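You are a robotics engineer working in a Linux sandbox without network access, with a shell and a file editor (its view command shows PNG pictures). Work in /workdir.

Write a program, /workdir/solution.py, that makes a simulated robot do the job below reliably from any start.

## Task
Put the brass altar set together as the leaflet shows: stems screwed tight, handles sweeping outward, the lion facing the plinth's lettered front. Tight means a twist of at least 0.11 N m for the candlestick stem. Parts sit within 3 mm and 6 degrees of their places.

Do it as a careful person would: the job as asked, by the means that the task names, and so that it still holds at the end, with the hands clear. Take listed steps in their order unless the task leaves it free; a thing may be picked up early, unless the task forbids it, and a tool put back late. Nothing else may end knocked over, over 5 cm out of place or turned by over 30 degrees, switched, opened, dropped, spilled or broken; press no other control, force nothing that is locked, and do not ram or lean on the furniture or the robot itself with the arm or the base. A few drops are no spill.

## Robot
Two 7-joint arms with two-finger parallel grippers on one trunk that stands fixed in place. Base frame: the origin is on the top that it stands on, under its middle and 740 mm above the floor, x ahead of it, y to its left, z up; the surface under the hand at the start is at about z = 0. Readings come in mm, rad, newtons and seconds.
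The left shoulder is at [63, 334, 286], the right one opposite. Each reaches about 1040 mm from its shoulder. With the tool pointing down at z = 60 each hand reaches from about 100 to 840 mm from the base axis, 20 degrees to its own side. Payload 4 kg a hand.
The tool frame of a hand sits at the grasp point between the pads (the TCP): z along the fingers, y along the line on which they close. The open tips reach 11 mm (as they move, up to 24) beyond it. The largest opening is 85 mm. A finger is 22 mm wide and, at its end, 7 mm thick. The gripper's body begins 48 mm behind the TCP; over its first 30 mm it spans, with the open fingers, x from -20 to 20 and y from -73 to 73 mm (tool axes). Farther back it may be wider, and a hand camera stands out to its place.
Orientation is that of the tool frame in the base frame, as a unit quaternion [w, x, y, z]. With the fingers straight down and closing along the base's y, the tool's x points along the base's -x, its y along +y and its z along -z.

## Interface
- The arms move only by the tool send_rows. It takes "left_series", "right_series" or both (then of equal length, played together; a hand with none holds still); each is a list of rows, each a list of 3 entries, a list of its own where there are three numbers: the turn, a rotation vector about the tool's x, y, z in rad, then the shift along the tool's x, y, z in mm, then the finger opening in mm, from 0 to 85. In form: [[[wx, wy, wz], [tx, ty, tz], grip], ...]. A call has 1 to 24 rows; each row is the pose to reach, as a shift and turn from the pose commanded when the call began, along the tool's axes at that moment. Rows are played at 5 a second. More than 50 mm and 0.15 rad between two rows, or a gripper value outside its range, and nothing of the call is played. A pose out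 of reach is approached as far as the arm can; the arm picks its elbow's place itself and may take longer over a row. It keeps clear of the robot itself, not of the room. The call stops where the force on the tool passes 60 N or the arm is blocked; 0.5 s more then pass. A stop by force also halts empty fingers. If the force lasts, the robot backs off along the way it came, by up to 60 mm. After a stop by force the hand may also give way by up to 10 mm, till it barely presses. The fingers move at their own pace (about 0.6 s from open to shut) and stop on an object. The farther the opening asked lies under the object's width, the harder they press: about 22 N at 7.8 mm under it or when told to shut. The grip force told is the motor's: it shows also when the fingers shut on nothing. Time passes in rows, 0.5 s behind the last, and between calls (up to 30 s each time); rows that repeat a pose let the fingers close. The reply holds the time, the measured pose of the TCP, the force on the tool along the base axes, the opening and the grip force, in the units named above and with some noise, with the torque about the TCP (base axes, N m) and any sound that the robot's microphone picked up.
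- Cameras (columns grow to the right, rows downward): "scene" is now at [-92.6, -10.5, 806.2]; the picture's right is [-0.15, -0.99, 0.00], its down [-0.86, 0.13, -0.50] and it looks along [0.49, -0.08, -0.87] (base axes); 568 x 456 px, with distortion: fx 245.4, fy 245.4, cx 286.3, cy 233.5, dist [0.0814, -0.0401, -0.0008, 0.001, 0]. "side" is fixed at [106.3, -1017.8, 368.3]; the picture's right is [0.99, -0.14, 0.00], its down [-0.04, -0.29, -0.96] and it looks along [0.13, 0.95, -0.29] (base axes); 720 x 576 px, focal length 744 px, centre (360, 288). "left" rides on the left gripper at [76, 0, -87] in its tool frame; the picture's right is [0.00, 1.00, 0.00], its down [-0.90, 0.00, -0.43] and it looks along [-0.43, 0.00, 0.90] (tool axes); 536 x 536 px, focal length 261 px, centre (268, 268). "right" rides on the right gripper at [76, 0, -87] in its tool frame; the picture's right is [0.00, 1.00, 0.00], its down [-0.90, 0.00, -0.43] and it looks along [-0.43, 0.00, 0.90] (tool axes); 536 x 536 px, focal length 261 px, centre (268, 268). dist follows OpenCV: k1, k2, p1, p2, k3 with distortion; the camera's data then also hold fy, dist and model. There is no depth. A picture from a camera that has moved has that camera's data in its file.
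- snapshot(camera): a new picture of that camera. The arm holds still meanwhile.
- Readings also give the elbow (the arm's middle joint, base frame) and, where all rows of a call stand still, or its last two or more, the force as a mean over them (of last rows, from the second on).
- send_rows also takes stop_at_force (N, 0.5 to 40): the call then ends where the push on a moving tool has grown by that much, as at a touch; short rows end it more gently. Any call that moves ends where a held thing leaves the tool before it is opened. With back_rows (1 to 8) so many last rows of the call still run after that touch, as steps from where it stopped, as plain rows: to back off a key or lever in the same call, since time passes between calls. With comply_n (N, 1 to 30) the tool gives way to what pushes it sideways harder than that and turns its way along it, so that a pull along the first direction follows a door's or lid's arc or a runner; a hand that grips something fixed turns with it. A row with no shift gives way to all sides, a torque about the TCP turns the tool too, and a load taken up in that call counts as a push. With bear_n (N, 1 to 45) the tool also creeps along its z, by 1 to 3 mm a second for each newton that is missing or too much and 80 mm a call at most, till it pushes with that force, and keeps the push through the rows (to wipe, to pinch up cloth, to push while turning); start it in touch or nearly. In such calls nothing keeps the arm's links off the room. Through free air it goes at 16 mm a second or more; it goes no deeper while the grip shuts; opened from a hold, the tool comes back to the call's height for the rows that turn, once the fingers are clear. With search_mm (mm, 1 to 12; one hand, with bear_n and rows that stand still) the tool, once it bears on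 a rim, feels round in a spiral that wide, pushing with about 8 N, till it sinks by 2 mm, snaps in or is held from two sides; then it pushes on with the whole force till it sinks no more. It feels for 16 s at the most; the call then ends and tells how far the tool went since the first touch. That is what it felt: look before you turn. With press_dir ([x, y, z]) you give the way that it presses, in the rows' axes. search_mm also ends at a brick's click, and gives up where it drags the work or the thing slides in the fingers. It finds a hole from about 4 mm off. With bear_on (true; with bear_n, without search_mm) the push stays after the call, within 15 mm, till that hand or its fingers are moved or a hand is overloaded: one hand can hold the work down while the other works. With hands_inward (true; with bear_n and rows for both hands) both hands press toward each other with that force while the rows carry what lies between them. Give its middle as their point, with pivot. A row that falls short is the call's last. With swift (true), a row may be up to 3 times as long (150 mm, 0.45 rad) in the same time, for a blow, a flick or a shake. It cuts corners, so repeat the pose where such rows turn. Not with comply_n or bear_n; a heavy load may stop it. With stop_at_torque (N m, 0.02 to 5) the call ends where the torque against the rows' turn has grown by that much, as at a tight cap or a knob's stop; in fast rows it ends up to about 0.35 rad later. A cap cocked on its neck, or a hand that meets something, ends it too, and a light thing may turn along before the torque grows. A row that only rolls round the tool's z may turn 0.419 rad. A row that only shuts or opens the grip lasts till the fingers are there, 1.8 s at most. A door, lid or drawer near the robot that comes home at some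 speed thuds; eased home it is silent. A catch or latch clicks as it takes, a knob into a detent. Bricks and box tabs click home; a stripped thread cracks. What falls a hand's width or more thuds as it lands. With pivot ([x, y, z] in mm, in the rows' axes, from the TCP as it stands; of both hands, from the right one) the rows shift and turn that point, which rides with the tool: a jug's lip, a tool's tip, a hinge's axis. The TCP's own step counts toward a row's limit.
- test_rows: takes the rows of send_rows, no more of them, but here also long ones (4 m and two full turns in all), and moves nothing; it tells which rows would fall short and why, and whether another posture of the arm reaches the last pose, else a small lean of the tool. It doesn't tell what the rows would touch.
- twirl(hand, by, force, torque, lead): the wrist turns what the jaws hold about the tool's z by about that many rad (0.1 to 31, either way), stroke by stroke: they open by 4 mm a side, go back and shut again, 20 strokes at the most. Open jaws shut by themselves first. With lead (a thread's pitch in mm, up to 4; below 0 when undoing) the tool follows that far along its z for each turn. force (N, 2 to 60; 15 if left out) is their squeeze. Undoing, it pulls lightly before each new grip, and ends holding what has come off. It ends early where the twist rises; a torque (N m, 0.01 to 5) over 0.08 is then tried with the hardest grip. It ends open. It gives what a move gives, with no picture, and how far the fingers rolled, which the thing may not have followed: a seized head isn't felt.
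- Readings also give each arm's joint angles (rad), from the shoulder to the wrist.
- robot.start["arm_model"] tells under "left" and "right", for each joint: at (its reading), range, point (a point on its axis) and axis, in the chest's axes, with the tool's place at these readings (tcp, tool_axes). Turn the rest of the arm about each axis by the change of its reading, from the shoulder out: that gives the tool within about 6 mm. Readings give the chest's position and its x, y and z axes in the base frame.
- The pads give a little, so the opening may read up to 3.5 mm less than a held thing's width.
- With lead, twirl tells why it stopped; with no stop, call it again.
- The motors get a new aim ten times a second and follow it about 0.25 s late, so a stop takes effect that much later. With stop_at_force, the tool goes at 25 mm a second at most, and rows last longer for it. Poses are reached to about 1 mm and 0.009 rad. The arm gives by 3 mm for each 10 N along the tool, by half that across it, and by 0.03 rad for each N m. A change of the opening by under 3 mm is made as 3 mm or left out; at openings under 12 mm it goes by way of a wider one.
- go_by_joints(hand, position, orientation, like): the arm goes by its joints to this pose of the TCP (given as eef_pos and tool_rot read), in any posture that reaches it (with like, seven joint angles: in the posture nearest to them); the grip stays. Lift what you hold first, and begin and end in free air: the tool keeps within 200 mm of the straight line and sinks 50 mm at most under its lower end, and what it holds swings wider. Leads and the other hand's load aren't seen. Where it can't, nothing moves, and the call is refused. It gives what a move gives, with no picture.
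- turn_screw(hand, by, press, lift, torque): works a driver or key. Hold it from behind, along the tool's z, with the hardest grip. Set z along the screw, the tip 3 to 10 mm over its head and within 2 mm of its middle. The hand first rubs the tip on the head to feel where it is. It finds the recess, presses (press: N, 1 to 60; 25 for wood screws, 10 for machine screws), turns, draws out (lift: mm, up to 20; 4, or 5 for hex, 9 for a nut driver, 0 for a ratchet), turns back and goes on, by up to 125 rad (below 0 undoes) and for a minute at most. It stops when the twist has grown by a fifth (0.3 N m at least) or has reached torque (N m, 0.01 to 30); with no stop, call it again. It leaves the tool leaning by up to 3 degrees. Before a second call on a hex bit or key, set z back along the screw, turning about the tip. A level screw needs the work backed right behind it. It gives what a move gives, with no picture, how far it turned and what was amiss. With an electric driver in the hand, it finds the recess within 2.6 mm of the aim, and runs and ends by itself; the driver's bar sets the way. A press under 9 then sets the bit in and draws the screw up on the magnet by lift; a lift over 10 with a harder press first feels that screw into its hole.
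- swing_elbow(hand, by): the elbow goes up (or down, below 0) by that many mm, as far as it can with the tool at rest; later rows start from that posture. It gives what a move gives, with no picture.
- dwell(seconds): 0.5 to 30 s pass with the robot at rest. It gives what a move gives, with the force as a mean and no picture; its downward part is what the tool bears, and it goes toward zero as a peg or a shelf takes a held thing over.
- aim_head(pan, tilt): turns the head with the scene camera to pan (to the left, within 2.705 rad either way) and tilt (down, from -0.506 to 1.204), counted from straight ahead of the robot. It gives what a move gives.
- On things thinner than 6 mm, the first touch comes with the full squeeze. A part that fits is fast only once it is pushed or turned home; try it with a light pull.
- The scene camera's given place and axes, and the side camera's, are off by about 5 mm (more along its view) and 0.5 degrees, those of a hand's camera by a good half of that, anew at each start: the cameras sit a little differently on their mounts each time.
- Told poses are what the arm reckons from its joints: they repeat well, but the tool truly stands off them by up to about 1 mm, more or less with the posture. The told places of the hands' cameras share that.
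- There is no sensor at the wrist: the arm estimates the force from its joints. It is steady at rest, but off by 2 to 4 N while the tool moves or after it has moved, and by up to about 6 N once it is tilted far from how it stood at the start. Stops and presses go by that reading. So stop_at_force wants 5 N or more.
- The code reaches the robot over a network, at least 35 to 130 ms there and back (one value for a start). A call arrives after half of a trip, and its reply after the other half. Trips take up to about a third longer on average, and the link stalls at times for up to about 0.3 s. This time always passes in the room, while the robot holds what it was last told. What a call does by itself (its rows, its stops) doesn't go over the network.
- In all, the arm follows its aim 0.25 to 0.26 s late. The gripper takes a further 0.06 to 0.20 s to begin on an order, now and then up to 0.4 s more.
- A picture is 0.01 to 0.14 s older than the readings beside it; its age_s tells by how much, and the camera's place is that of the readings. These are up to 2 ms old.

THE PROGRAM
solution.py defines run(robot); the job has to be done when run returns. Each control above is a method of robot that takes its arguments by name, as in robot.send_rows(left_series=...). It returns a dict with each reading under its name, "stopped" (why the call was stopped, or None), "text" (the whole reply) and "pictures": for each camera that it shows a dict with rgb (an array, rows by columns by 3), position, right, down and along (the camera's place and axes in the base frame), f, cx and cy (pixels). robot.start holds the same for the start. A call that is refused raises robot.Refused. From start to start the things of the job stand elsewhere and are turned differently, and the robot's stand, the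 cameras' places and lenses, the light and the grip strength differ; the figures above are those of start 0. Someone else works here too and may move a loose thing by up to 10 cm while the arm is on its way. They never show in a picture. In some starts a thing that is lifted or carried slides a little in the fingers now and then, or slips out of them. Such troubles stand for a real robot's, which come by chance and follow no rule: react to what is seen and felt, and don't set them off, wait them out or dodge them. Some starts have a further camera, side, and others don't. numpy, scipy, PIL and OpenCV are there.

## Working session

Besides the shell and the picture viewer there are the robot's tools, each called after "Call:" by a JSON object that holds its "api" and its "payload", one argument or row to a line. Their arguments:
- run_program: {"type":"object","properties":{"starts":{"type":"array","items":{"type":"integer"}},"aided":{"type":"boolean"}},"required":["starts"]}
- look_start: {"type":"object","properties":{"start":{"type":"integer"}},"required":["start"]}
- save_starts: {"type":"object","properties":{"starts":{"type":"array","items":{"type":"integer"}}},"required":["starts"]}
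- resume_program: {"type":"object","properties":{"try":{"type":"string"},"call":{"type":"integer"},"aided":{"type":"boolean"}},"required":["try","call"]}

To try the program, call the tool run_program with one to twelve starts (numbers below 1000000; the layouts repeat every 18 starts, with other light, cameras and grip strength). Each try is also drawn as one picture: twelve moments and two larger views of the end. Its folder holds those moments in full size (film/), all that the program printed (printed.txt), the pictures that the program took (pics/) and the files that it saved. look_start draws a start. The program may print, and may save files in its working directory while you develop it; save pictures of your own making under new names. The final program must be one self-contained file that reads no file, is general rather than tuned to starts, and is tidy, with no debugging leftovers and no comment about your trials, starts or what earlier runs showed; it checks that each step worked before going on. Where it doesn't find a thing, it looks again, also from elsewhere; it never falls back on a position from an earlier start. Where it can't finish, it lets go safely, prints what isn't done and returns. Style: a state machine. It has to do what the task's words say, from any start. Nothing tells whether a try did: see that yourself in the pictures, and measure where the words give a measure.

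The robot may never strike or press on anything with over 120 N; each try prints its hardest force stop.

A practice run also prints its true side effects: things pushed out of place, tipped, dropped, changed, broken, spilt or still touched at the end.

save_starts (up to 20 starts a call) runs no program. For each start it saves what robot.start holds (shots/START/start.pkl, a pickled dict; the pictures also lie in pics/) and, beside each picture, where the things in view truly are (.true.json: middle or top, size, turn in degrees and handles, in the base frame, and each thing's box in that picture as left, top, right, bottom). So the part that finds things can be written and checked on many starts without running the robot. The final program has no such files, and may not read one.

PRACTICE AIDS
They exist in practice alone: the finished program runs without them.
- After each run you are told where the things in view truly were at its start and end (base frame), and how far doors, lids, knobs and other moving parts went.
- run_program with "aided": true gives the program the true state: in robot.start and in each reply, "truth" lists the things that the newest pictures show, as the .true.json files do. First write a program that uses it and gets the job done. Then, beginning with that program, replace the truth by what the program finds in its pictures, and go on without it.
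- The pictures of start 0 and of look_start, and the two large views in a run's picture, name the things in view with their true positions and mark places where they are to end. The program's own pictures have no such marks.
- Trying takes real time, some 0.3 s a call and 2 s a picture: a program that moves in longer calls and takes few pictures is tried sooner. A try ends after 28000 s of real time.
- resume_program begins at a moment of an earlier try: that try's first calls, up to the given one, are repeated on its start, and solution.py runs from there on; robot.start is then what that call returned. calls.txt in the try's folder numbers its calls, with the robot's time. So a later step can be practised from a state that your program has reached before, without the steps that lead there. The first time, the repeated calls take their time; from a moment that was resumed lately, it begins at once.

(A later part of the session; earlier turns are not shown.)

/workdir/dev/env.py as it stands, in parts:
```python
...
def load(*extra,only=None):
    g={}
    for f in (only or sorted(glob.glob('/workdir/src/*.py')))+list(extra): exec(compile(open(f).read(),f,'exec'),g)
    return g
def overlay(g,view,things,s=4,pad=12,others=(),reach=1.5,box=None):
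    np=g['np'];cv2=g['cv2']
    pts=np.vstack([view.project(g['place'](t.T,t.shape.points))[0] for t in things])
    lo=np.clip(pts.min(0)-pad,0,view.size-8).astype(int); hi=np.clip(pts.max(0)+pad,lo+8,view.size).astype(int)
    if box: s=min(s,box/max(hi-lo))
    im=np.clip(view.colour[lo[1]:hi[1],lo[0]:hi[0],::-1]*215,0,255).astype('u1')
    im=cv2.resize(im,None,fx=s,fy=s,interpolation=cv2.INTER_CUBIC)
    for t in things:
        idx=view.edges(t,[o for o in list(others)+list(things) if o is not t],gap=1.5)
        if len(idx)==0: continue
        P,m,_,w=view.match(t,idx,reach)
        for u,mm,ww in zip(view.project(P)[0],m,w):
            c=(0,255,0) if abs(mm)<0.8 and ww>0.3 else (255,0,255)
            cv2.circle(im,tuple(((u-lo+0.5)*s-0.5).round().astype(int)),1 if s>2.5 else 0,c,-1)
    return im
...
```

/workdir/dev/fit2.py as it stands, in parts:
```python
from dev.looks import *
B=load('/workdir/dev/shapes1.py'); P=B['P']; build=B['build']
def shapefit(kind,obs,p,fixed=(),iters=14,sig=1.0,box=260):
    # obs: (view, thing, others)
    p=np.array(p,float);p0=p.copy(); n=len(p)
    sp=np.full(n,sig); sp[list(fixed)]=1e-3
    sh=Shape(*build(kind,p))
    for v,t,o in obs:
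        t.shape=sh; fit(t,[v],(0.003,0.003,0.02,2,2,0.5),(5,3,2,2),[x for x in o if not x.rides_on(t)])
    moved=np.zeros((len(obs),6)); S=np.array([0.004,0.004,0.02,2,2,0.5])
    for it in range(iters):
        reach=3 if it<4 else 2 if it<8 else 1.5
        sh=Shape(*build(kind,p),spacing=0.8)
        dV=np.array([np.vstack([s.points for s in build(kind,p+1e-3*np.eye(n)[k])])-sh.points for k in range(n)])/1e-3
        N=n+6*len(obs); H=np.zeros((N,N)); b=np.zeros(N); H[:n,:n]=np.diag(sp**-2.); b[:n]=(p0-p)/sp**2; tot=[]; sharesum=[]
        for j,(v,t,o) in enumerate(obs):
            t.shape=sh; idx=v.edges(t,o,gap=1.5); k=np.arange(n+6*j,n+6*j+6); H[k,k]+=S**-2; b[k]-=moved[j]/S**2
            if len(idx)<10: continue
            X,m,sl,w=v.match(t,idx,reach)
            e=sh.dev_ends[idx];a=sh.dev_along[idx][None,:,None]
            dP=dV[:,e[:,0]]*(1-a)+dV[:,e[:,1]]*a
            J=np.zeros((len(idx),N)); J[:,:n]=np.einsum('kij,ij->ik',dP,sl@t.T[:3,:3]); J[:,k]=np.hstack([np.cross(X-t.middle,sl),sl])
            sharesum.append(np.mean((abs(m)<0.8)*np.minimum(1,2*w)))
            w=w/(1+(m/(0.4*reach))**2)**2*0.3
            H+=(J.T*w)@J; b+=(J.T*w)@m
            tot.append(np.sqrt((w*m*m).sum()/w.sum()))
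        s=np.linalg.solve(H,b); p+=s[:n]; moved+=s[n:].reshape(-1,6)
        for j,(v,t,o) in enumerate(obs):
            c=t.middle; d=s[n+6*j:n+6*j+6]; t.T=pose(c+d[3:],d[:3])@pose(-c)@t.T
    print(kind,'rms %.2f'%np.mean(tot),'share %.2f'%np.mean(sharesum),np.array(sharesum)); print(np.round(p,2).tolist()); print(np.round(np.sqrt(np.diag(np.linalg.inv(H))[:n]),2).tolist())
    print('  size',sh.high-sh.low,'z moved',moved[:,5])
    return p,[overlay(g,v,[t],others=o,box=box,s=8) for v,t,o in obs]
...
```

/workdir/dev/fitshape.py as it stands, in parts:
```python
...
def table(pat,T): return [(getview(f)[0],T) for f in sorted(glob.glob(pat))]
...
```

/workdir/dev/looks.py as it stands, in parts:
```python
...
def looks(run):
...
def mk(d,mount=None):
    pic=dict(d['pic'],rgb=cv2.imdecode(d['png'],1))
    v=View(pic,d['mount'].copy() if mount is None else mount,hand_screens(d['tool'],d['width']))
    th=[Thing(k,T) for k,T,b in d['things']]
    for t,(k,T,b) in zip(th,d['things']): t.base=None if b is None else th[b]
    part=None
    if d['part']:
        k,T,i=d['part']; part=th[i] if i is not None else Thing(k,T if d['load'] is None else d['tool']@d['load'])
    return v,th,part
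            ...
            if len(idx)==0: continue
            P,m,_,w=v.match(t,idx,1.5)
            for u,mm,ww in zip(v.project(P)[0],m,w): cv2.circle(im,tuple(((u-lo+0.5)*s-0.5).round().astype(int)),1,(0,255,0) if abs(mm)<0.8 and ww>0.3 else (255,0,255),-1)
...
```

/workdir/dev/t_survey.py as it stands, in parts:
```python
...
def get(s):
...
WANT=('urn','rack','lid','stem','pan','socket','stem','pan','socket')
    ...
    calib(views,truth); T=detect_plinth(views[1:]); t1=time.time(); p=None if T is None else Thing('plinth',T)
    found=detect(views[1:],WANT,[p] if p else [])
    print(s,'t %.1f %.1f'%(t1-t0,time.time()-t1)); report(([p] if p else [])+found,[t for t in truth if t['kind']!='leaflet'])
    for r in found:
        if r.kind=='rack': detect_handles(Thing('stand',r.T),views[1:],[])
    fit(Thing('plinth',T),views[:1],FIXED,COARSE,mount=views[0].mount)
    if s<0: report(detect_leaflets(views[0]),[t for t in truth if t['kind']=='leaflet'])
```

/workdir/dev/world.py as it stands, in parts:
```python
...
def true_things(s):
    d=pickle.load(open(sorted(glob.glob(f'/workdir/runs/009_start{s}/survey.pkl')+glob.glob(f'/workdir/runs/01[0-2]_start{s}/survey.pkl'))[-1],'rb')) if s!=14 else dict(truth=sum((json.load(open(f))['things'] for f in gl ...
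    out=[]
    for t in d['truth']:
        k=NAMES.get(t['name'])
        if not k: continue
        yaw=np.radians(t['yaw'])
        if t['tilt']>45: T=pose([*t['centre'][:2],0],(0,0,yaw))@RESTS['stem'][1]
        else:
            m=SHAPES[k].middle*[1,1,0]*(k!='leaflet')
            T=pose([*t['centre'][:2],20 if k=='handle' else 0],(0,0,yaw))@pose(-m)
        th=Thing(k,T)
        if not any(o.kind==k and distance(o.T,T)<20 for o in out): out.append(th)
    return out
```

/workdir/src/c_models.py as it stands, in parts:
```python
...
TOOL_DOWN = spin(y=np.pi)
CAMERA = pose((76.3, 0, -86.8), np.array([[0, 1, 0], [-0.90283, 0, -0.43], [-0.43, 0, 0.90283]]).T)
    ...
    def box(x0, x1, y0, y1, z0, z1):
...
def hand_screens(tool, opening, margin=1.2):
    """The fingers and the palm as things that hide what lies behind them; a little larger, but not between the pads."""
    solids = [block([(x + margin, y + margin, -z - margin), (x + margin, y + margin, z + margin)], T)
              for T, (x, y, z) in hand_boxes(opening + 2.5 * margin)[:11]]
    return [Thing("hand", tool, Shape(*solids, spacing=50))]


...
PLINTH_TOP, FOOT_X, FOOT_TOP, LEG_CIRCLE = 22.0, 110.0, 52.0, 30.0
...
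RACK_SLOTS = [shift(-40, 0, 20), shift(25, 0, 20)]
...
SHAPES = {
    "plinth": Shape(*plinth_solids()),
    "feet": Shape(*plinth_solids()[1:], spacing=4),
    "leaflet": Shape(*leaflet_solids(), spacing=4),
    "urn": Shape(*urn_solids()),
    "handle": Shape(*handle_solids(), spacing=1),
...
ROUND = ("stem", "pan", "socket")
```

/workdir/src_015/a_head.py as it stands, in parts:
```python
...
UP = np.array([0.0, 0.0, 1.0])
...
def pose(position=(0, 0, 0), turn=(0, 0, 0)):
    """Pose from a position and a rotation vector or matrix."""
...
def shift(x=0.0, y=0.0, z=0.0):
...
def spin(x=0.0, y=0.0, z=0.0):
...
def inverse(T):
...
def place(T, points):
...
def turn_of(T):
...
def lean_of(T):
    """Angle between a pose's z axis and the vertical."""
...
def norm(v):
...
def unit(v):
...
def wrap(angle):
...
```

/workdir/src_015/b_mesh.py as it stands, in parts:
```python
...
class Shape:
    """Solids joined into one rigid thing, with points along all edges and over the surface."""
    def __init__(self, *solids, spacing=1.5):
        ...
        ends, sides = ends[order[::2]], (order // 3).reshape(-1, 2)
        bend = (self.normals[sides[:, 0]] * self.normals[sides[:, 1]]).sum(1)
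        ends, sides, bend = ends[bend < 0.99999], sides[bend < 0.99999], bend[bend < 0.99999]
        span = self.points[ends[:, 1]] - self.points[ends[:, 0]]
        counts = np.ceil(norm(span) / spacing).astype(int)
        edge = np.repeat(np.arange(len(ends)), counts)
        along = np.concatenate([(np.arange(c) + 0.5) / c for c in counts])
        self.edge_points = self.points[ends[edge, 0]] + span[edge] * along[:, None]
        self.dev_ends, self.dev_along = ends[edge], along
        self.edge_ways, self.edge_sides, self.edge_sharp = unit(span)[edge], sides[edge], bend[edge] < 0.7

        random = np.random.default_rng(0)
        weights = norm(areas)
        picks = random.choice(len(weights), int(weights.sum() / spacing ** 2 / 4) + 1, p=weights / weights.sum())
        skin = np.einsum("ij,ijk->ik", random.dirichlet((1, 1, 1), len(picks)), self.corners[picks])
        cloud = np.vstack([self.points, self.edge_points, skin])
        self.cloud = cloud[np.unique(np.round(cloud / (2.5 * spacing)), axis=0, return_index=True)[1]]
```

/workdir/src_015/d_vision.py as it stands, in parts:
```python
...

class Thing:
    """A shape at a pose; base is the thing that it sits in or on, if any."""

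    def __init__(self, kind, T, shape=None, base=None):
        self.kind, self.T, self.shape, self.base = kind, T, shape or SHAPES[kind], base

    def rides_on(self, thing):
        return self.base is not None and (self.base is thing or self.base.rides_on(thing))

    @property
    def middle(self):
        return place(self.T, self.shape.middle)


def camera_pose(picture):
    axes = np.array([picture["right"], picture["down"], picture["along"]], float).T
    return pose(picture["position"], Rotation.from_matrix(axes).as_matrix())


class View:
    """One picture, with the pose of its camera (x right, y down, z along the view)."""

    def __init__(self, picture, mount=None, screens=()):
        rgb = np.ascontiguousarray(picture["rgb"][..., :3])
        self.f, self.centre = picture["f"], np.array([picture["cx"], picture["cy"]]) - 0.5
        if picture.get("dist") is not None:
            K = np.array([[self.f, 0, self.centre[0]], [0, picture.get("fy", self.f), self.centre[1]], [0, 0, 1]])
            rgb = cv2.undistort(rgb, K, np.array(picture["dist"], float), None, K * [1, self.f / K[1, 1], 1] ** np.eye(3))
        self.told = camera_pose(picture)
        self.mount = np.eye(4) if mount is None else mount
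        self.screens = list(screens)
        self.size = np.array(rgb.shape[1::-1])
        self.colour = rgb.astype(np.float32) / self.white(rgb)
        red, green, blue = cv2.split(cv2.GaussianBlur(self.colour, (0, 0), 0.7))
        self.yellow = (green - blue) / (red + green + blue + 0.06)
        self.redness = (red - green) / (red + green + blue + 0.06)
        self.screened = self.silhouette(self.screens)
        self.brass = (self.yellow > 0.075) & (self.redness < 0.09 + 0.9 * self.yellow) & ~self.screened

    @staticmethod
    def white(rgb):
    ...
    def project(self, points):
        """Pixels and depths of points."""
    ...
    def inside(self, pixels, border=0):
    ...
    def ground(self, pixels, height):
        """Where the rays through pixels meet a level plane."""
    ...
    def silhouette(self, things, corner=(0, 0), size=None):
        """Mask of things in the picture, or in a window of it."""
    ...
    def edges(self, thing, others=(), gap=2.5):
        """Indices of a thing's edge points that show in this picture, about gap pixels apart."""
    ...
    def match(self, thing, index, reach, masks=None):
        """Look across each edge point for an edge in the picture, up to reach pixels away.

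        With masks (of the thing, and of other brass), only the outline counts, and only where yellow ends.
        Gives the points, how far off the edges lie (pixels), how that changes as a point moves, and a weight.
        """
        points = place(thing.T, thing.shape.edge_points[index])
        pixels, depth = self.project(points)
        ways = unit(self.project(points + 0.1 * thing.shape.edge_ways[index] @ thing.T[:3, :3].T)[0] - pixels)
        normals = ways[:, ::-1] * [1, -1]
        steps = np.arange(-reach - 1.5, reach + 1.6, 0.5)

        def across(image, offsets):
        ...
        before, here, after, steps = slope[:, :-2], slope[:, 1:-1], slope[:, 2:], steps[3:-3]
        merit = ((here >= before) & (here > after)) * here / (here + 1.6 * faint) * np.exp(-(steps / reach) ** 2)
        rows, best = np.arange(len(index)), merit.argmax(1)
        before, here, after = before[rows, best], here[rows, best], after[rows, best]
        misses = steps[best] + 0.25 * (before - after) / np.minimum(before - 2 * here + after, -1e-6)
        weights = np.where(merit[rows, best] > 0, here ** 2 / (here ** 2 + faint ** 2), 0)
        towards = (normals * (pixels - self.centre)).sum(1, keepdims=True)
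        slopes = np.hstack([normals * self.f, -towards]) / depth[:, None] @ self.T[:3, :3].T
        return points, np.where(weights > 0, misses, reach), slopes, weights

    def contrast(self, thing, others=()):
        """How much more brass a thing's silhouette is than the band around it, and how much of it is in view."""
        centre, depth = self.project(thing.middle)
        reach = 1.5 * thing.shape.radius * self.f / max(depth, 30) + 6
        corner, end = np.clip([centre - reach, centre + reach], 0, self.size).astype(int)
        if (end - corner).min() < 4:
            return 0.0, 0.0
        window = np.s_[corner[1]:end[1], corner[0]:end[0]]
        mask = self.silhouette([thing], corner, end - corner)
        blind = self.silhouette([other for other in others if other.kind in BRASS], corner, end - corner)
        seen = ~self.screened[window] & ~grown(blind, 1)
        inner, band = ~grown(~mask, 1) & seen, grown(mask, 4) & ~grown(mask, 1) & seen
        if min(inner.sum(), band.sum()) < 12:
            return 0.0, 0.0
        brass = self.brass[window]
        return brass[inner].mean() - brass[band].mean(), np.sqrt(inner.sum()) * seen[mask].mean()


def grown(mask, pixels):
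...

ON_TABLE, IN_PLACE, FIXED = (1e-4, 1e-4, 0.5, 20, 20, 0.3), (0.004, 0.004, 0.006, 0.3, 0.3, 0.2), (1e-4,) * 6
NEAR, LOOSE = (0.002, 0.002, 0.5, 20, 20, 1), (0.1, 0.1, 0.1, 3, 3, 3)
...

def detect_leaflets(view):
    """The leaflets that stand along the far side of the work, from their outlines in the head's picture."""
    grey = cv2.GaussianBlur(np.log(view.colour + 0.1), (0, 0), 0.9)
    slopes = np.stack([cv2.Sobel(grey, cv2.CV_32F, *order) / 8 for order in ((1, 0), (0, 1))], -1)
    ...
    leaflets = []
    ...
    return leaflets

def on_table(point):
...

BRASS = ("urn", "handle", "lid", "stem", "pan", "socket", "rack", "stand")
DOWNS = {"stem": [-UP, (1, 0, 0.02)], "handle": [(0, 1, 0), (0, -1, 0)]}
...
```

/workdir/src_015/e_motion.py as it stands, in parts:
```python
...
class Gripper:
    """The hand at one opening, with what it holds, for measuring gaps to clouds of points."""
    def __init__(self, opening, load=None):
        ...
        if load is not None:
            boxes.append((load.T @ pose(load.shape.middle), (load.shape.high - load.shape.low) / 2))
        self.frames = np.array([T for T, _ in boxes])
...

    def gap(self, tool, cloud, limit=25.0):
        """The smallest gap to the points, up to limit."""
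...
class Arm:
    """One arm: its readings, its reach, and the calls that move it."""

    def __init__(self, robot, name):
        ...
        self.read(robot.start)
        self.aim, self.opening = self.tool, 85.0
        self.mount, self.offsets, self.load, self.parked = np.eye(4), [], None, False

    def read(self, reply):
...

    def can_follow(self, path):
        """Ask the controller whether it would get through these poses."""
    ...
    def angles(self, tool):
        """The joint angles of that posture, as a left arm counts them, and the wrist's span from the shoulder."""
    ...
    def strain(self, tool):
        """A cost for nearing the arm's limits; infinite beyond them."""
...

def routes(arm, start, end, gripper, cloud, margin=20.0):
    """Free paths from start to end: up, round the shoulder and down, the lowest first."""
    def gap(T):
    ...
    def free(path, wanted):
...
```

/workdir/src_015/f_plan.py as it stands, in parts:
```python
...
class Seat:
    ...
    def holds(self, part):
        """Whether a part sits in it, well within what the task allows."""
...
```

```bash
cd /workdir && python3 - <<'E'
def sub(f,a,b,n=1):
    s=open(f).read(); assert s.count(a)>=1,(f,a); open(f,'w').write(s.replace(a,b,n))
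f='src/d_vision.py'
s=open(f).read()
i=s.index('class Thing:'); j=s.index('def camera_pose')
s=s[:i]+'''class Thing:
    """A shape at a pose. If it has a base (what it sits in or on, or is held by), it moves with that."""

    def __init__(self, kind, T, base=None, shape=None):
        self.kind, self.shape = kind, shape or SHAPES[kind]
        self.put(T, base)

    def put(self, T, base=None):
        self.base, self.T = base, T

    @property
    def T(self):
        return self.local if self.base is None else self.base.T @ self.local

    @T.setter
    def T(self, T):
        self.local = T if self.base is None else inverse(self.base.T) @ T

    @property
    def bases(self):
        return [] if self.base is None else [self.base, *self.base.bases]

    @property
    def middle(self):
        return place(self.T, self.shape.middle)

    @property
    def standing(self):
        """Whether it stands upright on the table."""
        return lean_of(self.T) < 0.1 and abs(self.T[2, 3]) < 4


def besides(things, thing):
    return [other for other in things if other is not thing]


def brass_parts(things):
    """Those of the things that show yellow; of the plinth, its feet."""
    return [Thing("feet", thing.T) if thing.kind == "plinth" else thing for thing in things if thing.kind != "leaflet"]


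'''+s[j:]
open(f,'w').write(s)
sub(f,"Gives the points, how far off the edges lie (pixels), how that changes as a point moves, and a weight.",
      "Gives the points, how far off the edges lie (pixels), how that changes as a point moves, a weight,\n        and the edges' normals in the picture.")
sub(f,"return points, np.where(weights > 0, misses, reach), slopes, weights","return points, np.where(weights > 0, misses, reach), slopes, weights, normals")
sub(f,"blind = self.silhouette([other for other in others if other.kind in BRASS], corner, end - corner)\n        seen = ~self.screened[window] & ~grown(blind, 1)",
      "seen = ~self.screened[window] & ~grown(self.silhouette(brass_parts(others), corner, end - corner), 1)")
s=open(f).read()
i=s.index('ON_TABLE, IN_PLACE, FIXED'); j=s.index('def detect_leaflets')
s=s[:i]+'''# How far a thing is expected to turn about three axes and to shift along them, and the reaches of a fit's rounds.
FIXED = (1e-4,) * 6
ON_TABLE = (1e-4, 1e-4, 0.5, 20, 20, 0.4)
TUMBLED = (0.06, 0.06, 0.5, 20, 20, 2)
IN_PLACE = (0.004, 0.004, 0.006, 0.3, 0.3, 0.2)
ASKEW = (0.06, 0.06, 0.06, 2, 2, 2)
IN_FINGERS = (0.01, 0.015, 0.02, 0.25, 0.3, 0.35)
SHAKEN = (0.05, 0.06, 0.05, 1, 0.6, 1.5)
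COARSE, MEDIUM, FINE = (12, 8, 5, 3, 2, 1.5, 1.5), (5, 3, 2, 1.5, 1.5), (3, 2, 1.5, 1.5)


def fit(thing, views, freedom=ON_TABLE, reaches=FINE, others=(), axes=np.eye(3), mount=None):
    """Move a thing until its edges lie on the pictures' edges; gives the share of its edges that then match.

    The others hide parts of it, and those that ride on it count with it. With mount, the correction to the pose
    of the views' camera is adjusted too, in place. Edges of all directions weigh alike in the share.
    """
    stiffness = np.diag(np.array([*freedom, 0.008, 0.008, 0.008, 4, 4, 4][:6 if mount is None else 12]) ** -2.0)
    if thing.kind in ROUND:
        stiffness[:3, :3] += 1e4 * np.outer(thing.T[:3, 2] @ axes, thing.T[:3, 2] @ axes)
    moved = np.zeros(len(stiffness))
    everything = [thing, *besides(others, thing)]
    group = [other for other in everything if other is thing or thing in other.bases]
    for count, reach in enumerate(reaches):
        if count == 0 or reaches[count - 1] >= 3:
            shown = [(view, member, view.edges(member, besides(everything, member))) for view in views for member in group]
            shown = [entry for entry in shown if len(entry[2]) >= 8]
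            if not shown:
                return 0.0
        centre, matches = thing.middle, []
        for view, member, index in shown:
            masks = None
            if reach > 3 and member.kind != "plinth":
                masks = [view.silhouette(things).astype(np.float32)
                         for things in ([member], brass_parts(besides(everything, member)))]
            points, miss, slopes, weight, normal = view.match(member, index, reach, masks)
            row = [np.cross(points - centre, slopes) @ axes, slopes @ axes]
            if mount is not None:
                camera = view.T
                row += [-np.cross(points - camera[:3, 3], slopes) @ camera[:3, :3], -slopes @ camera[:3, :3]]
            matches.append((np.hstack(row), miss, weight, normal))
        rows, misses, weights, normals = map(np.concatenate, zip(*matches))
        step = np.zeros(len(moved))
        for scale in (0.7, 0.4, 0.25):
            trust = weights / (1 + ((misses - rows @ step) / (scale * reach)) ** 2) ** 2 / max(1, reach / 2) ** 2
            weighted = rows.T * trust
            step = np.linalg.solve(weighted @ rows + stiffness, weighted @ misses - stiffness @ moved)
        moved += step
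        thing.T = pose(centre + axes @ step[3:6], axes @ step[:3]) @ pose(-centre) @ thing.T
        if mount is not None:
            mount[:] = mount @ pose(step[9:], step[6:9])
    hits = (np.abs(misses - rows @ step) < 0.8) * np.minimum(1, 2 * weights)
    return np.sqrt(max(0.0, np.linalg.det(normals.T * hits @ normals)) / np.linalg.det(normals.T @ normals + np.eye(2)))


def freedom_of(thing):
    return ON_TABLE if thing.standing else TUMBLED


def nearest_views(thing, views, count=5):
    views = [view for view in views if view.inside(view.project(thing.middle)[0], 6)]
    return sorted(views, key=lambda view: norm(view.T[:3, 3] - thing.middle))[:count]


def contrast(thing, views, others):
    """How much more brass than its surroundings a thing is in the pictures; high if they can't tell."""
    contrasts = [view.contrast(thing, besides(others, thing)) for view in nearest_views(thing, views)]
    values, weights = np.transpose([*contrasts, (0.7, 2.0)])
    return max(0.0, np.average(values, weights=weights))


def evidence(thing, views, others=(), reaches=COARSE):
    """Fit a guess and tell how well the pictures bear it out, from 0 to 1."""
    share = fit(thing, nearest_views(thing, views), freedom_of(thing), reaches, others)
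    return np.sqrt(share) * contrast(thing, views, others)


# ---------------------------------------------------------------- finding things

def resting(kind, T):
    """A pose turned as T, in which a part touches the table and has its middle over the origin."""
    shape, T = SHAPES[kind], pose(turn=T[:3, :3])
    return pose(-place(T, shape.middle) * [1, 1, 0] - place(T, shape.points)[:, 2].min() * UP) @ T


def rests(kind, tilts, bearings=(0,)):
    """Poses on the table of a part that is tipped over by the tilts toward the bearings (degrees)."""
    return [resting(kind, spin(y=tilt) @ spin(z=-bearing)) for tilt in np.radians(tilts) for bearing in np.radians(bearings)]


LAID_OUT = {kind: rests(kind, (0, 91) if kind == "stem" else (0,))
            for kind in ("urn", "lid", "stem", "pan", "socket", "rack", "stand")}
FALLEN = {
    "urn": rests("urn", (90, 70, 114), (90, 270, 50, 130, 230, 310)) + rests("urn", (140,), (40, 140, 220, 320))
    + rests("urn", (180,)),
    "handle": rests("handle", (90,), (90, 270)) + rests("handle", (72,)) + rests("handle", (100,), (180,)),
    "lid": rests("lid", (108,), range(0, 360, 45)),
    "stem": rests("stem", (91,)),
    "pan": rests("pan", (180,)),
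    "socket": rests("socket", (86, 180)),
}
ANYHOW = {kind: LAID_OUT.get(kind, [])[:1] + poses for kind, poses in FALLEN.items()}


def yaw_choices(kind, T, count):
    return [0.0] if kind in ROUND and abs(T[2, 2]) > 0.99 else np.arange(count) * 2 * np.pi / count


def floors(spot, known):
    """The heights that something near a spot may rest at."""
    plinths = [thing for thing in known if thing.kind == "plinth"]
    over = any((np.abs(place(inverse(plinth.T), spot)[:2]) < plinth.shape.high[:2] + 20).all() for plinth in plinths)
    return (0, PLINTH_TOP) if over else (0,)


def guesses(view, poses, known):
    """Things whose silhouettes are like the brass patches that the known things don't account for.

    poses gives, for each kind that is sought, the ways in which it may rest.
    """
    explained = grown(view.silhouette(brass_parts(known)), 2)
    mask = cv2.morphologyEx(view.brass.astype(np.uint8), cv2.MORPH_CLOSE, np.ones((3, 3), np.uint8)) & ~explained
    _, labels, boxes, centres = cv2.connectedComponentsWithStats(mask.astype(np.uint8))
    blind = view.screened | explained
    found = []
    for label, (area, centre) in enumerate(zip(boxes[1:, 4], centres[1:]), 1):
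        spot = view.ground(centre, 20)
        scale = view.f / max(view.project(spot)[1], 1)
        if not (150 < area / scale ** 2 < 16000 and area > 25 and on_table(spot)):
            continue
        corner = np.maximum(centre - 110 * scale, 0).astype(int)
        end = np.minimum(centre + 110 * scale, view.size).astype(int)
        window = np.s_[corner[1]:end[1], corner[0]:end[0]]
        patch, seen = labels[window] == label, ~blind[window]

        def likeness(kind, T):
            height = place(T, SHAPES[kind].middle)[2]
            thing = Thing(kind, pose(view.ground(centre, height) * [1, 1, 0]) @ T)
            drawn = view.silhouette([thing], corner, end - corner)
            moments = cv2.moments((drawn & seen).astype(np.uint8))
            if not moments["m00"]:
                return 0.0, thing
            middle = np.array([moments["m10"], moments["m01"]]) / moments["m00"] + corner
            thing.T = pose(view.ground(centre, height) - view.ground(middle, height)) @ thing.T
            drawn = np.roll(drawn, np.round(centre - middle).astype(int), (1, 0)) & seen
            return np.count_nonzero(drawn & patch) / np.count_nonzero(drawn | patch), thing

        ranked = []
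        for kind, floor in itertools.product(poses, floors(spot, known)):
            for rest in poses[kind] if 0.25 < area / scale ** 2 / SHAPES[kind].radius ** 2 < 4.5 else ():
                tries = sorted(((*likeness(kind, pose((0, 0, floor), (0, 0, yaw)) @ rest), yaw)
                                for yaw in yaw_choices(kind, rest, 24)), key=lambda entry: -entry[0])
                ranked += tries[:1] + [entry for entry in tries if abs(wrap(entry[2] - tries[0][2])) > 1.5][:1]
        ranked.sort(key=lambda entry: -entry[0])
        found += [thing for value, thing, _ in ranked[:4] if value > max(0.5, ranked[0][0] - 0.15)]
    return found


def alike(a, b, reach):
    """Whether two things are the same kind in nearly the same pose."""
    between = inverse(a.T) @ b.T
    angle = lean_of(between) if a.kind in ROUND else norm(turn_of(between))
    return a.kind == b.kind and norm(a.middle - b.middle) < reach and angle < 0.2


def overlap(a, b):
    """Whether either thing's middle lies within the other's box."""
    return any((np.abs(place(inverse(q.T), p.middle) - q.shape.middle) < (q.shape.high - q.shape.low) / 2 + 3).all()
               or norm((p.middle - q.middle)[:2]) < 15 for p, q in ((a, b), (b, a)))


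def lookalikes(thing):
    """The poses of a thing that are easily taken for its own, beginning with that."""
    centre = pose(thing.middle)
    turns = [spin(z=yaw) for yaw in yaw_choices(thing.kind, thing.T, 8 if thing.kind == "lid" and thing.standing else 2)]
    if thing.kind in ("pan", "socket") and len(turns) == 1:
        turns.append(spin(y=np.pi))
    return [centre @ turn @ inverse(centre) @ thing.T for turn in turns]


def settle(thing, views, others, lead=0.0):
    """Give a thing the lookalike pose that the pictures bear out best, if by a lead; tells how well they do."""
    tries = [Thing(thing.kind, T) for T in lookalikes(thing)]
    scores = [evidence(guess, views, besides(others, thing)) for guess in tries]
    best = np.argmax(scores) if max(scores) > scores[0] + lead else 0
    thing.T = tries[best].T
    return scores[best]


def detect(views, wanted, known, poses, least=0.4):
    """The wanted kinds of things (each as often as it is listed) that the pictures show besides the known ones."""
    poses = {kind: poses[kind] for kind in poses if kind in wanted}
    tried, rated = [], []
    for view in views if poses else ():
        for thing in guesses(view, poses, known):
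            if not any(alike(thing, other, 5) for other in tried):
                tried += [Thing(thing.kind, thing.T), thing]
                rated.append((evidence(thing, views, known), thing))
    found, wanted = [], list(wanted)
    for score, thing in sorted(rated, key=lambda entry: -entry[0]):
        if score > least and thing.kind in wanted and not any(overlap(thing, other) for other in found):
            found.append(thing)
            wanted.remove(thing.kind)
    for thing in found:
        settle(thing, views, [*known, *found])
    return found


def detect_plinth(views, riders=()):
    """The plinth's pose, from its dark red top; its three holes, or the parts that ride on it, tell its front."""
    tried, rated = [], []
    for view in views:
        red = (view.redness > 0.08) & (view.yellow < 0.05) & (view.colour[..., 0] < 0.9) & ~view.screened
        red = cv2.morphologyEx(red.astype(np.uint8), cv2.MORPH_OPEN, np.ones((2, 2), np.uint8))
        red = cv2.morphologyEx(red, cv2.MORPH_CLOSE, np.ones((9, 9), np.uint8))
        for outline in cv2.findContours(red, cv2.RETR_EXTERNAL, cv2.CHAIN_APPROX_SIMPLE)[0]:
            points = view.ground(outline[:, 0], 0.7 * PLINTH_TOP)[:, :2].astype(np.float32)
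            centre, sides, degrees = cv2.minAreaRect(points)
            if not (on_table(centre) and 270 < max(sides) < 345 and 85 < min(sides) < 150):
                continue
            for flip in (0, np.pi):
                start = pose((*centre, 0), (0, 0, np.radians(degrees) + np.pi / 2 * (sides[1] > sides[0]) + flip))
                plinth = Thing("plinth", start)
                if not any(alike(plinth, other, 8) for other in tried):
                    parts = [Thing(part.kind, start @ inverse(part.bases[-1].T) @ part.T, plinth) for part in riders]
                    rated.append((fit(plinth, views, reaches=COARSE, others=parts), plinth.T))
                    tried += [Thing("plinth", start), plinth]
    share, T = max(rated, key=lambda entry: entry[0], default=(0, None))
    return T if share > 0.3 else None


def detect_handles(stand, views, others, least):
    """The handles that stand in the stand's slots, whichever way round it is, the surest first."""
    rated = []
    for flip, slot in itertools.product((0, np.pi), RACK_SLOTS):
        handle = Thing("handle", stand.T @ spin(z=flip) @ slot, stand)
        rated.append((fit(handle, nearest_views(handle, views), IN_PLACE, FINE, others), flip, handle))
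    rated.sort(key=lambda entry: -entry[0])
    return [handle for share, flip, handle in rated if share > least and flip == rated[0][1]]


'''+s[j:]
i=s.index('BRASS = ("urn"')
s=s[:i].rstrip()+'\n'
open(f,'w').write(s)
sub('src/c_models.py','return [Thing("hand", tool, Shape(*solids, spacing=50))]','return [Thing("hand", tool, shape=Shape(*solids, spacing=50))]')
sub('src/b_mesh.py',"        self.dev_ends, self.dev_along = ends[edge], along\n","")
E
cp src/b_mesh.py /tmp/b.py; python3 - <<'E'
def sub(f,a,b,n=1):
    s=open(f).read(); assert s.count(a)>=1,(f,a); open(f,'w').write(s.replace(a,b,n))
import os; os.chdir('/workdir')
sub('dev/env.py',"exec(compile(open(f).read(),f,'exec'),g)","exec(compile(open(f).read().replace('        self.edge_ways, self.edge_sides,','        self.dev_ends, self.dev_along = ends[edge], along; self.edge_ways, self.edge_sides,'),f,'exec'),g)")
sub('dev/env.py',"P,m,_,w=view.match","P,m,_,w,_=view.match")
sub('dev/looks.py',"P,m,_,w=v.match","P,m,_,w,_=v.match")
sub('dev/looks.py',"t.base=None if b is None else th[b]","t.put(T,None if b is None else th[b])")
sub('dev/fit2.py',"X,m,sl,w=v.match","X,m,sl,w,_=v.match")
sub('dev/fit2.py',"not x.rides_on(t)","t not in x.bases")
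sub('dev/world.py',"RESTS['stem'][1]","FALLEN['stem'][0]")
sub('dev/t_survey.py',"found=detect(views[1:],WANT,[p] if p else [])","found=detect(views[1:],WANT,[p] if p else [],LAID_OUT)\n    for t in found: t.score=evidence(Thing(t.kind,t.T),views[1:],[p]+besides(found,t))")
sub('dev/t_survey.py',"        if r.kind=='rack': detect_handles(Thing('stand',r.T),views[1:],[])",
"""        if r.kind=='rack':
            st=Thing('stand',r.T); print('   slots',[round(float(fit(h,nearest_views(h,views[1:]),IN_PLACE,FINE,[p,st]+besides(found,r))),2) for h in (Thing('handle',r.T@spin(z=f)@sl) for f in (0,np.pi) for sl in RACK_SLOTS)])""")
E
cd /workdir; time python3 -m dev.t_survey 0 1 2 3 4 5 6 7 8 9 10 11 12 13 15 16 17 2>&1 | cut -c1-260
```

```text
0 t 0.4 5.3
  plinth 0/-0 0.00; urn 2/0 0.91; lid 2/-1 0.87; stem 1/0 0.85; rack 2/-0 0.83; !!BAD pan[111.  23.   8.] 3/26 0.84; stem 2/-0 0.78; socket 1/0 0.76; socket 1/0 0.77; pan 3/0 0.75
  !!MISSED [('pan', [114.0, 21.0, 7.0])]
   slots [0.86, 0.89, 0.24, 0.31]
1 t 0.3 5.3
  plinth 0/-0 0.00; urn 1/0 0.92; stem 1/0 0.82; lid 2/-1 0.84; rack 2/0 0.80; stem 1/-1 0.75; pan 1/0 0.76; socket 0/0 0.73; !!BAD pan[272. 592.   7.] 1/-97 0.75; socket 1/0 0.70
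  !!MISSED [('pan', [273.0, 592.0, 7.0])]
   slots [0.81, 0.88, 0.54, 0.39]
2 t 0.3 5.7
  plinth 0/-0 0.00; urn 0/0 0.86; lid 2/-1 0.87; stem 1/0 0.84; rack 1/0 0.79; pan 1/0 0.79; stem 0/0 0.79; !!BAD pan[422. 389.   9.] 1/-104 0.76; socket 1/0 0.74; socket 1/0 0.70
  !!MISSED [('pan', [422.0, 388.0, 7.0])]
   slots [0.79, 0.88, 0.37, 0.3]
3 t 0.3 5.8
  plinth 0/-0 0.00; stem 0/0 0.93; urn 0/-0 0.93; pan 1/0 0.87; rack 1/0 0.85; socket 0/0 0.87; pan 0/0 0.85; lid 0/-1 0.89; stem 1/0 0.89; socket 1/0 0.74
   slots [0.89, 0.86, 0.33, 0.3]
4 t 0.3 6.1
  plinth 0/0 0.00; urn 1/0 0.94; lid 2/-0 0.92; stem 1/0 0.89; stem 0/-0 0.86; !!BAD pan[133.  23.   8.] 2/-83 0.83; rack 1/0 0.84; pan 1/0 0.83; socket 0/0 0.81; socket 1/0 0.79
  !!MISSED [('pan', [135.0, 22.0, 7.0])]
   slots [0.92, 0.92, 0.46, 0.37]
5 t 0.3 5.8
  plinth 0/-0 0.00; urn 1/-0 0.93; rack 1/-0 0.85; stem 1/0 0.83; stem 1/0 0.85; pan 1/0 0.79; lid 1/-4 0.78; pan 1/0 0.78; socket 1/0 0.76; socket 0/0 0.68
   slots [0.88, 0.81, 0.31, 0.21]
6 t 0.5 5.9
  plinth 0/0 0.00; urn 1/-0 0.91; lid 2/0 0.88; stem 1/0 0.86; pan 1/0 0.80; pan 1/0 0.80; stem 2/0 0.79; socket 1/0 0.80; socket 1/0 0.78; rack 1/-0 0.76
   slots [0.81, 0.79, 0.31, 0.26]
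7 t 0.3 6.2
  plinth 0/-0 0.00; urn 1/-0 0.90; lid 1/-0 0.87; stem 1/0 0.85; socket 0/0 0.83; pan 1/0 0.81; !!BAD pan[371. 211.  11.] 1/-151 0.83; rack 1/0 0.81; stem 1/1 0.82; socket 1/0 0.79
  !!MISSED [('pan', [371.0, 210.0, 7.0])]
   slots [0.8, 0.81, 0.31, 0.35]
8 t 0.3 6.4
  plinth 0/0 0.00; urn 1/0 0.92; stem 0/0 0.91; lid 0/0 0.90; stem 1/0 0.87; pan 1/0 0.80; pan 0/0 0.79; rack 1/-1 0.79; socket 1/0 0.79; socket 1/0 0.77
   slots [0.91, 0.83, 0.27, 0.38]
9 t 0.3 6.1
  plinth 0/-1 0.00; urn 0/0 0.90; stem 1/-1 0.83; rack 1/0 0.82; lid 1/1 0.81; pan 0/0 0.74; stem 1/-1 0.70; !!BAD pan[486. 113.   6.] 2/161 0.80; socket 1/0 0.67; socket 2/0 0.52
  !!MISSED [('pan', [484.0, 112.0, 7.0])]
   slots [0.78, 0.84, 0.27, 0.24]
10 t 0.3 5.8
  plinth 0/0 0.00; urn 1/-0 0.93; stem 1/-0 0.89; rack 0/0 0.83; stem 1/1 0.81; lid 1/3 0.79; !!BAD pan[319. 114.   7.] 2/-58 0.74; socket 0/0 0.68; !!BAD pan[287. 370.   7.] 4/-31 0.67; socket 1/0 0.62
  !!MISSED [('pan', [320.0, 112.0, 7.0]), ('pan', [288.0, 366.0, 7.0])]
   slots [0.81, 0.82, 0.32, 0.33]
11 t 0.5 5.7
  plinth 0/-1 0.00; urn 1/0 0.91; stem 1/-1 0.86; lid 3/0 0.86; stem 1/0 0.82; pan 1/0 0.80; rack 1/0 0.82; pan 1/0 0.78; socket 1/0 0.74; socket 1/0 0.66
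   slots [0.84, 0.75, 0.44, 0.33]
12 t 0.6 5.4
  plinth 0/0 0.00; urn 1/0 0.93; stem 1/0 0.86; stem 0/0 0.86; rack 1/-0 0.82; !!BAD pan[ 460. -112.   10.] 1/0 0.82; lid 1/0 0.83; pan 1/0 0.79; socket 0/0 0.78; socket 2/0 0.72
  !!MISSED [('pan', [459.0, -113.0, 7.0])]
   slots [0.78, 0.84, 0.33, 0.29]
13 t 0.3 5.0
  plinth 0/-0 0.00; urn 0/1 0.90; lid 1/-0 0.88; stem 1/0 0.87; rack 0/-0 0.83; socket 1/0 0.80; !!BAD pan[317. 570.   8.] 0/-152 0.82; stem 0/0 0.79; !!BAD pan[134. 466.  10.] 1/120 0.80; socket 0/0 0.77
  !!MISSED [('pan', [317.0, 570.0, 7.0]), ('pan', [134.0, 465.0, 7.0])]
   slots [0.86, 0.83, 0.33, 0.38]
15 t 0.3 6.3
  plinth 0/0 0.00; urn 1/-1 0.93; lid 0/1 0.92; stem 1/0 0.89; stem 1/0 0.86; rack 1/-0 0.85; pan 1/0 0.85; socket 0/0 0.84; socket 0/0 0.84; pan 0/0 0.80
   slots [0.89, 0.9, 0.38, 0.39]
16 t 0.4 6.3
  plinth 0/-0 0.00; stem 1/1 0.85; socket 1/0 0.83; urn 2/1 0.81; pan 0/0 0.80; socket 0/0 0.77; !!BAD pan[410.  87.   9.] 0/-43 0.80; rack 1/0 0.73; lid 3/-3 0.61; stem 1/0 0.61
  !!MISSED [('pan', [410.0, 87.0, 7.0])]
   slots [0.71, 0.73, 0.32, 0.39]
17 t 0.3 6.5
  plinth 0/0 0.00; urn 0/0 0.90; stem 1/0 0.87; lid 0/-0 0.87; rack 1/-0 0.84; stem 1/0 0.83; pan 1/0 0.81; !!BAD pan[358. 566.   8.] 1/5 0.83; socket 1/0 0.74; socket 1/0 0.70
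  !!MISSED [('pan', [358.0, 565.0, 7.0])]
   slots [0.87, 0.9, 0.34, 0.25]
real	1m47.994s
user	2m50.169s
sys	0m0.157s
```

```bash
cd /workdir && cat > /tmp/ed.py <<'E'
import os; os.chdir('/workdir')
def sub(f,a,b,n=1):
    s=open(f).read(); assert s.count(a)>=1,(f,a); open(f,'w').write(s.replace(a,b,n))
def cut(f,a,b,new):
    s=open(f).read(); i=s.index(a); j=s.index(b,i) if b else len(s); open(f,'w').write(s[:i]+new+s[j:])
E
python3 - <<'E'
exec(open('/tmp/ed.py').read())
f='src/d_vision.py'
cut(f,'''    @property
    def standing''','def besides','''    @property
    def bottom(self):
        return place(self.T, self.shape.points)[:, 2].min()

    @property
    def level(self):
        """Whether it stands on the table, upright or on its head."""
        return abs(self.T[2, 2]) > 0.997 and abs(self.bottom) < 4


''')
cut(f,'def freedom_of','def nearest_views','')
cut(f,'def evidence','# ------','''def evidence(thing, views, others=(), tumbled=False):
    """Fit a guess and tell how well the pictures bear it out, from 0 to 1. Unusual poses count a little less."""
    tumbled = tumbled or not thing.level
    share = fit(thing, nearest_views(thing, views), TUMBLED if tumbled else ON_TABLE, COARSE, others)
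    return np.sqrt(share) * contrast(thing, views, others) - 0.04 * tumbled - 0.04 * (thing.T[2, 2] < -0.9)


''')
sub(f,'thing.kind == "lid" and thing.standing','thing.kind == "lid" and thing.T[2, 2] > 0.9')
sub(f,'''    thing.T = tries[best].T
    return scores[best]
''','''    thing.T, free = tries[best].T, Thing(thing.kind, tries[best].T)
    if thing.level and evidence(free, views, besides(others, thing), True) > scores[best] + 0.03:
        thing.T = free.T
''')
sub(f,'''"""Give a thing the lookalike pose that the pictures bear out best, if by a lead; tells how well they do."""''','''"""Give a thing the lookalike pose that the pictures bear out best, if by a lead; it may also lie aslant."""''')

f='src/e_motion.py'
sub(f,"boxes.append((load.T @ pose(load.shape.middle)","boxes.append((load.local @ pose(load.shape.middle)")
sub(f,"def gap(self, tool, cloud, limit=25.0):","def gap(self, tool, cloud, limit=40.0):")
sub(f,'''    """One arm: its readings, its reach, and the calls that move it."""
''','''    """One arm: its readings, its reach, and the calls that move it. It is the base of the thing that it holds."""

    bases = ()
''')
sub(f,"self.mount, self.offsets, self.load, self.parked = np.eye(4), [], None, False","self.mount, self.offsets, self.parked = np.eye(4), [], False")
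s=open(f).read(); s=s.replace('self.tool','self.T'); open(f,'w').write(s)
sub(f,'''    def can_follow''','''    def twirl(self, by, torque, lead):
        """Turn what the fingers hold along a thread; gives how far they rolled."""
        reply = self.robot.twirl(hand=self.name, by=by, force=20, torque=torque, lead=lead)
        self.read(reply)
        self.aim, self.opening = self.T, self.width
        return reply["fingers rolled"]

    def can_follow''')
sub(f,'''def routes(arm, start, end, gripper, cloud, margin=20.0):''','''def routes(arm, start, end, gripper, cloud, margin):''')
open(f,'a').write('''

def viewpoints(arm, spot, reach, cloud):
    """Three poses from which the hand's camera sees a spot from sides as different as can be."""
    poses = [pose(spot, (0, 0, bearing)) @ TOOL_DOWN @ spin(y=-pitch) @ shift(z=-reach)
             for bearing in np.arange(12) * np.pi / 6 for pitch in (0, 0.45)]
    poses = [T for T in poses if arm.strain(T) < 1.2 and Gripper(arm.width).gap(T, cloud) > 22]

    def spread(choice):
        sights = unit(np.array([(T @ CAMERA)[:3, 3] for T in choice]) - spot)
        return norm(sights - np.roll(sights, 1, 0)).prod()

    return sorted(max(itertools.combinations(poses, 3), key=spread, default=()), key=lambda T: arm.angles(T)[0][6])
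''')
E
grep -n "fingers rolled" -r runs/015_start2/printed.txt | head -2 | sed 's/.*right_grip_force/.../' | cut -c1-400; grep -n "" runs/015_start1/printed.txt | sed -n 48,90p | cut -c1-220; tail -12 runs/015_start15/printed.txt | cut -c1-250
```

```text
...': 0.1, 'fingers rolled': 16.057, 'strokes': 6}
...': 0.0, 'fingers rolled': 8.762, 'strokes': 5}
48:   #32 locate handle 0.71 moved [-0.13 -0.12 -0.21] [0.1 0.1 0.1] | true[-0.4  0.6  0.1] yaw -73.0 (-73) tilt 0
49:   #33 locate handle 0.63 moved [-0.06 -0.06 -0.08] [0.1 0.1 0. ] | true[-0.3  0.7  0.2] yaw -73.0 (-73) tilt 0
50:== grasp t=234 call=115
51:   #34 load 0.61 w 12.0 moved [0.05 0.03 0.03] [-0.1  0.1 -0.3] wide 0.62 [-0.47 -0.    0.96] [ 0.1  0.6 -0.2] | true[-0.   0.5  0.1] yaw -73.0 (-73) tilt 0
52:== carry t=237 call=118
53:== align t=245 call=121
54:   #35 load 0.35 w 12.0 moved [-0.27  0.04 -0.05] [ 0.1 -0.7  0.2] wide 0.50 [-0.95  0.01 -0.32] [ 0.  -1.1 -0. ] | true[  0.4  -1.1 -19.7] yaw 89.0 (89) tilt 0
55:   #35 load 0.50 w 12.0 moved [-0.84  0.   -0.49] [ 0.1 -1.1  0.2] wide 0.47 [-0.1   0.05  0.11] [-0.1  0.  -0.2] | true[  0.4  -0.8 -20.1] yaw 89.0 (89) tilt 0
56:   #35 locate urn 0.65 moved [ 0.14 -0.15 -0.83] [0.  0.  0.1] | true[0.1 0.4 1. ] yaw -90.0 (-90) tilt 0
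57:   #36 load 0.25 w 12.0 moved [-0.01 -0.04 -0.01] [ 0.  0. -0.] wide 0.47 [-1.02 -0.24  0.44] [0.4 0.3 0.6] | true[  0.4  -0.1 -19.7] yaw 90.0 (90) tilt 2
58:   #36 load 0.51 w 12.0 moved [-0.05 -0.   -1.31] [-0.   0.1 -0.1] wide 0.50 [ 0.02 -0.15 -0.01] [ 0.2  0.  -0.1] | true[  0.4  -0.  -21. ] yaw 90.0 (90) tilt 2
59:   #36 locate urn 0.70 moved [-0.21  0.17  0.04] [0.  0.  0.3] | true[0.3 0.2 0.9] yaw -90.0 (-90) tilt 0
60:== insert t=249 call=126
61:   stop: stopped in row 5 (right hand): the force on the tool changed by as much as was asked; the commanded pose now lies on the row's line, as far along as the tool got False F [ 0.2 -0.7  2.3] z 154.8
62:   SEARCH {}
63:   off home [ 3.66 -1.42 31.75] [-0.1  0.2  0.4] F [-0.3  0.6  0.4] -> align
64:== align t=269 call=129
65:   #37 load 0.48 w 12.0 moved [ 0.25 -0.02  0.11] [0.1 0.3 0. ] wide 0.45 [ 0.33 -0.1   0.07] [0.1 0.9 0.1] | true[ -0.2  -0.2 -21.9] yaw 90.0 (90) tilt 1
66:   #37 locate urn 0.63 moved [-0.12  0.12  0.  ] [ 0.  -0.1 -0.2] | true[ 1.5 -0.9  0.9] yaw -91.0 (-90) tilt 0
67:   #38 load 0.55 w 12.0 moved [0.21 0.04 0.07] [-0.   0.4 -0. ] wide 0.57 [0.02 0.05 0.08] [-0.   0.1 -0.1] | true[  0.1  -0.6 -21.4] yaw 90.0 (90) tilt 1
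68:   #38 locate urn 0.65 moved [ 0.02 -0.02  0.  ] [-0.  -0.  -0.1] | true[ 1.5 -0.9  0.9] yaw -91.0 (-90) tilt 0
69:== insert t=274 call=134
70:   stop: stopped in row 5 (right hand): the force on the tool changed by as much as was asked; the commanded pose now lies on the row's line, as far along as the tool got False F [ 1.3 -0.3  0.5] z 154.9
71:   SEARCH {}
72:   off home [ 5.45 -2.19 32.71] [0.1 0.1 1.1] F [0.3 0.3 0.8] -> align
73:== align t=293 call=137
74:   #39 load 0.53 w 12.0 moved [ 0.   -0.02  0.02] [ 0.  -0.1 -0. ] wide 0.57 [ 0.24 -0.01 -0.28] [ 0.1 -0.  -0.2] | true[  0.4  -1.  -21. ] yaw 90.0 (90) tilt 1
75:   #39 locate urn 0.63 moved [-0.23  0.1   0.09] [ 0.1 -0.1 -0.1] | true[0.8 0.1 0.8] yaw -91.0 (-90) tilt 0
76:   #40 load 0.57 w 12.0 moved [ 0.02 -0.02  0.03] [ 0. -0. -0.] wide 0.60 [-0.07 -0.15  0.17] [ 0.2  0.  -0. ] | true[  0.2  -0.1 -20.9] yaw 90.0 (90) tilt 1
77:   #40 locate urn 0.68 moved [ 0.24  0.01 -0.01] [ 0.1  0.1 -0.4] | true[0.5 0.1 0.8] yaw -91.0 (-90) tilt 0
78:== insert t=298 call=142
79:   stop: stopped in row 5 (right hand): the force on the tool changed by as much as was asked; the commanded pose now lies on the row's line, as far along as the tool got False F [1.5 0.9 0.9] z 154.9
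80:   SEARCH {}
81:insert: the handle doesn't go in
82:== recover t=318 call=145
83:== finish t=318 call=145
84:not in place: handle, lid, stem, stem, pan, pan, socket, socket
85:real time 403 cpu 23
   #15 locate urn 0.91 moved [0.63 0.15 0.21] [ 0.  -0.  -0.1] | true[ 0.2  0.1 -0.6] yaw 61.0 (61) tilt 0
   #16 locate urn 0.88 moved [0.18 0.15 0.58] [ 0.  -0.1 -0. ] | true[ 0.1 -0.  -1.1] yaw 61.0 (61) tilt 0
   #17 locate urn 0.87 moved [0.23 0.19 0.29] [ 0.1 -0.1 -0. ] | true[-0.  -0.2 -1.4] yaw 61.0 (61) tilt 0
== grasp t=151 call=58
   #18 load 0.80 w 50.0 moved [0.04 0.05 0.09] [-0. -0. -0.] wide 0.82 [ 0.2   0.03 -0.03] [-0.   0.1 -0. ] | true[-0.  -0.1 -1.3] yaw 61.0 (61) tilt 0
== carry t=154 call=61
   stop: stopped in row 11 (left hand): the held thing left the tool; the commanded pose is now the measured one False F [0.5 0.5 0.1] z 164.1
carry: the left hand was stopped: stopped in row 11 (left hand): the held thing left the tool; the commanded pose is now the measured one
== recover t=157 call=63
== finish t=157 call=63
not in place: urn, handle, handle, lid, stem, stem, pan, pan, socket, socket
real time 145 cpu 19
```

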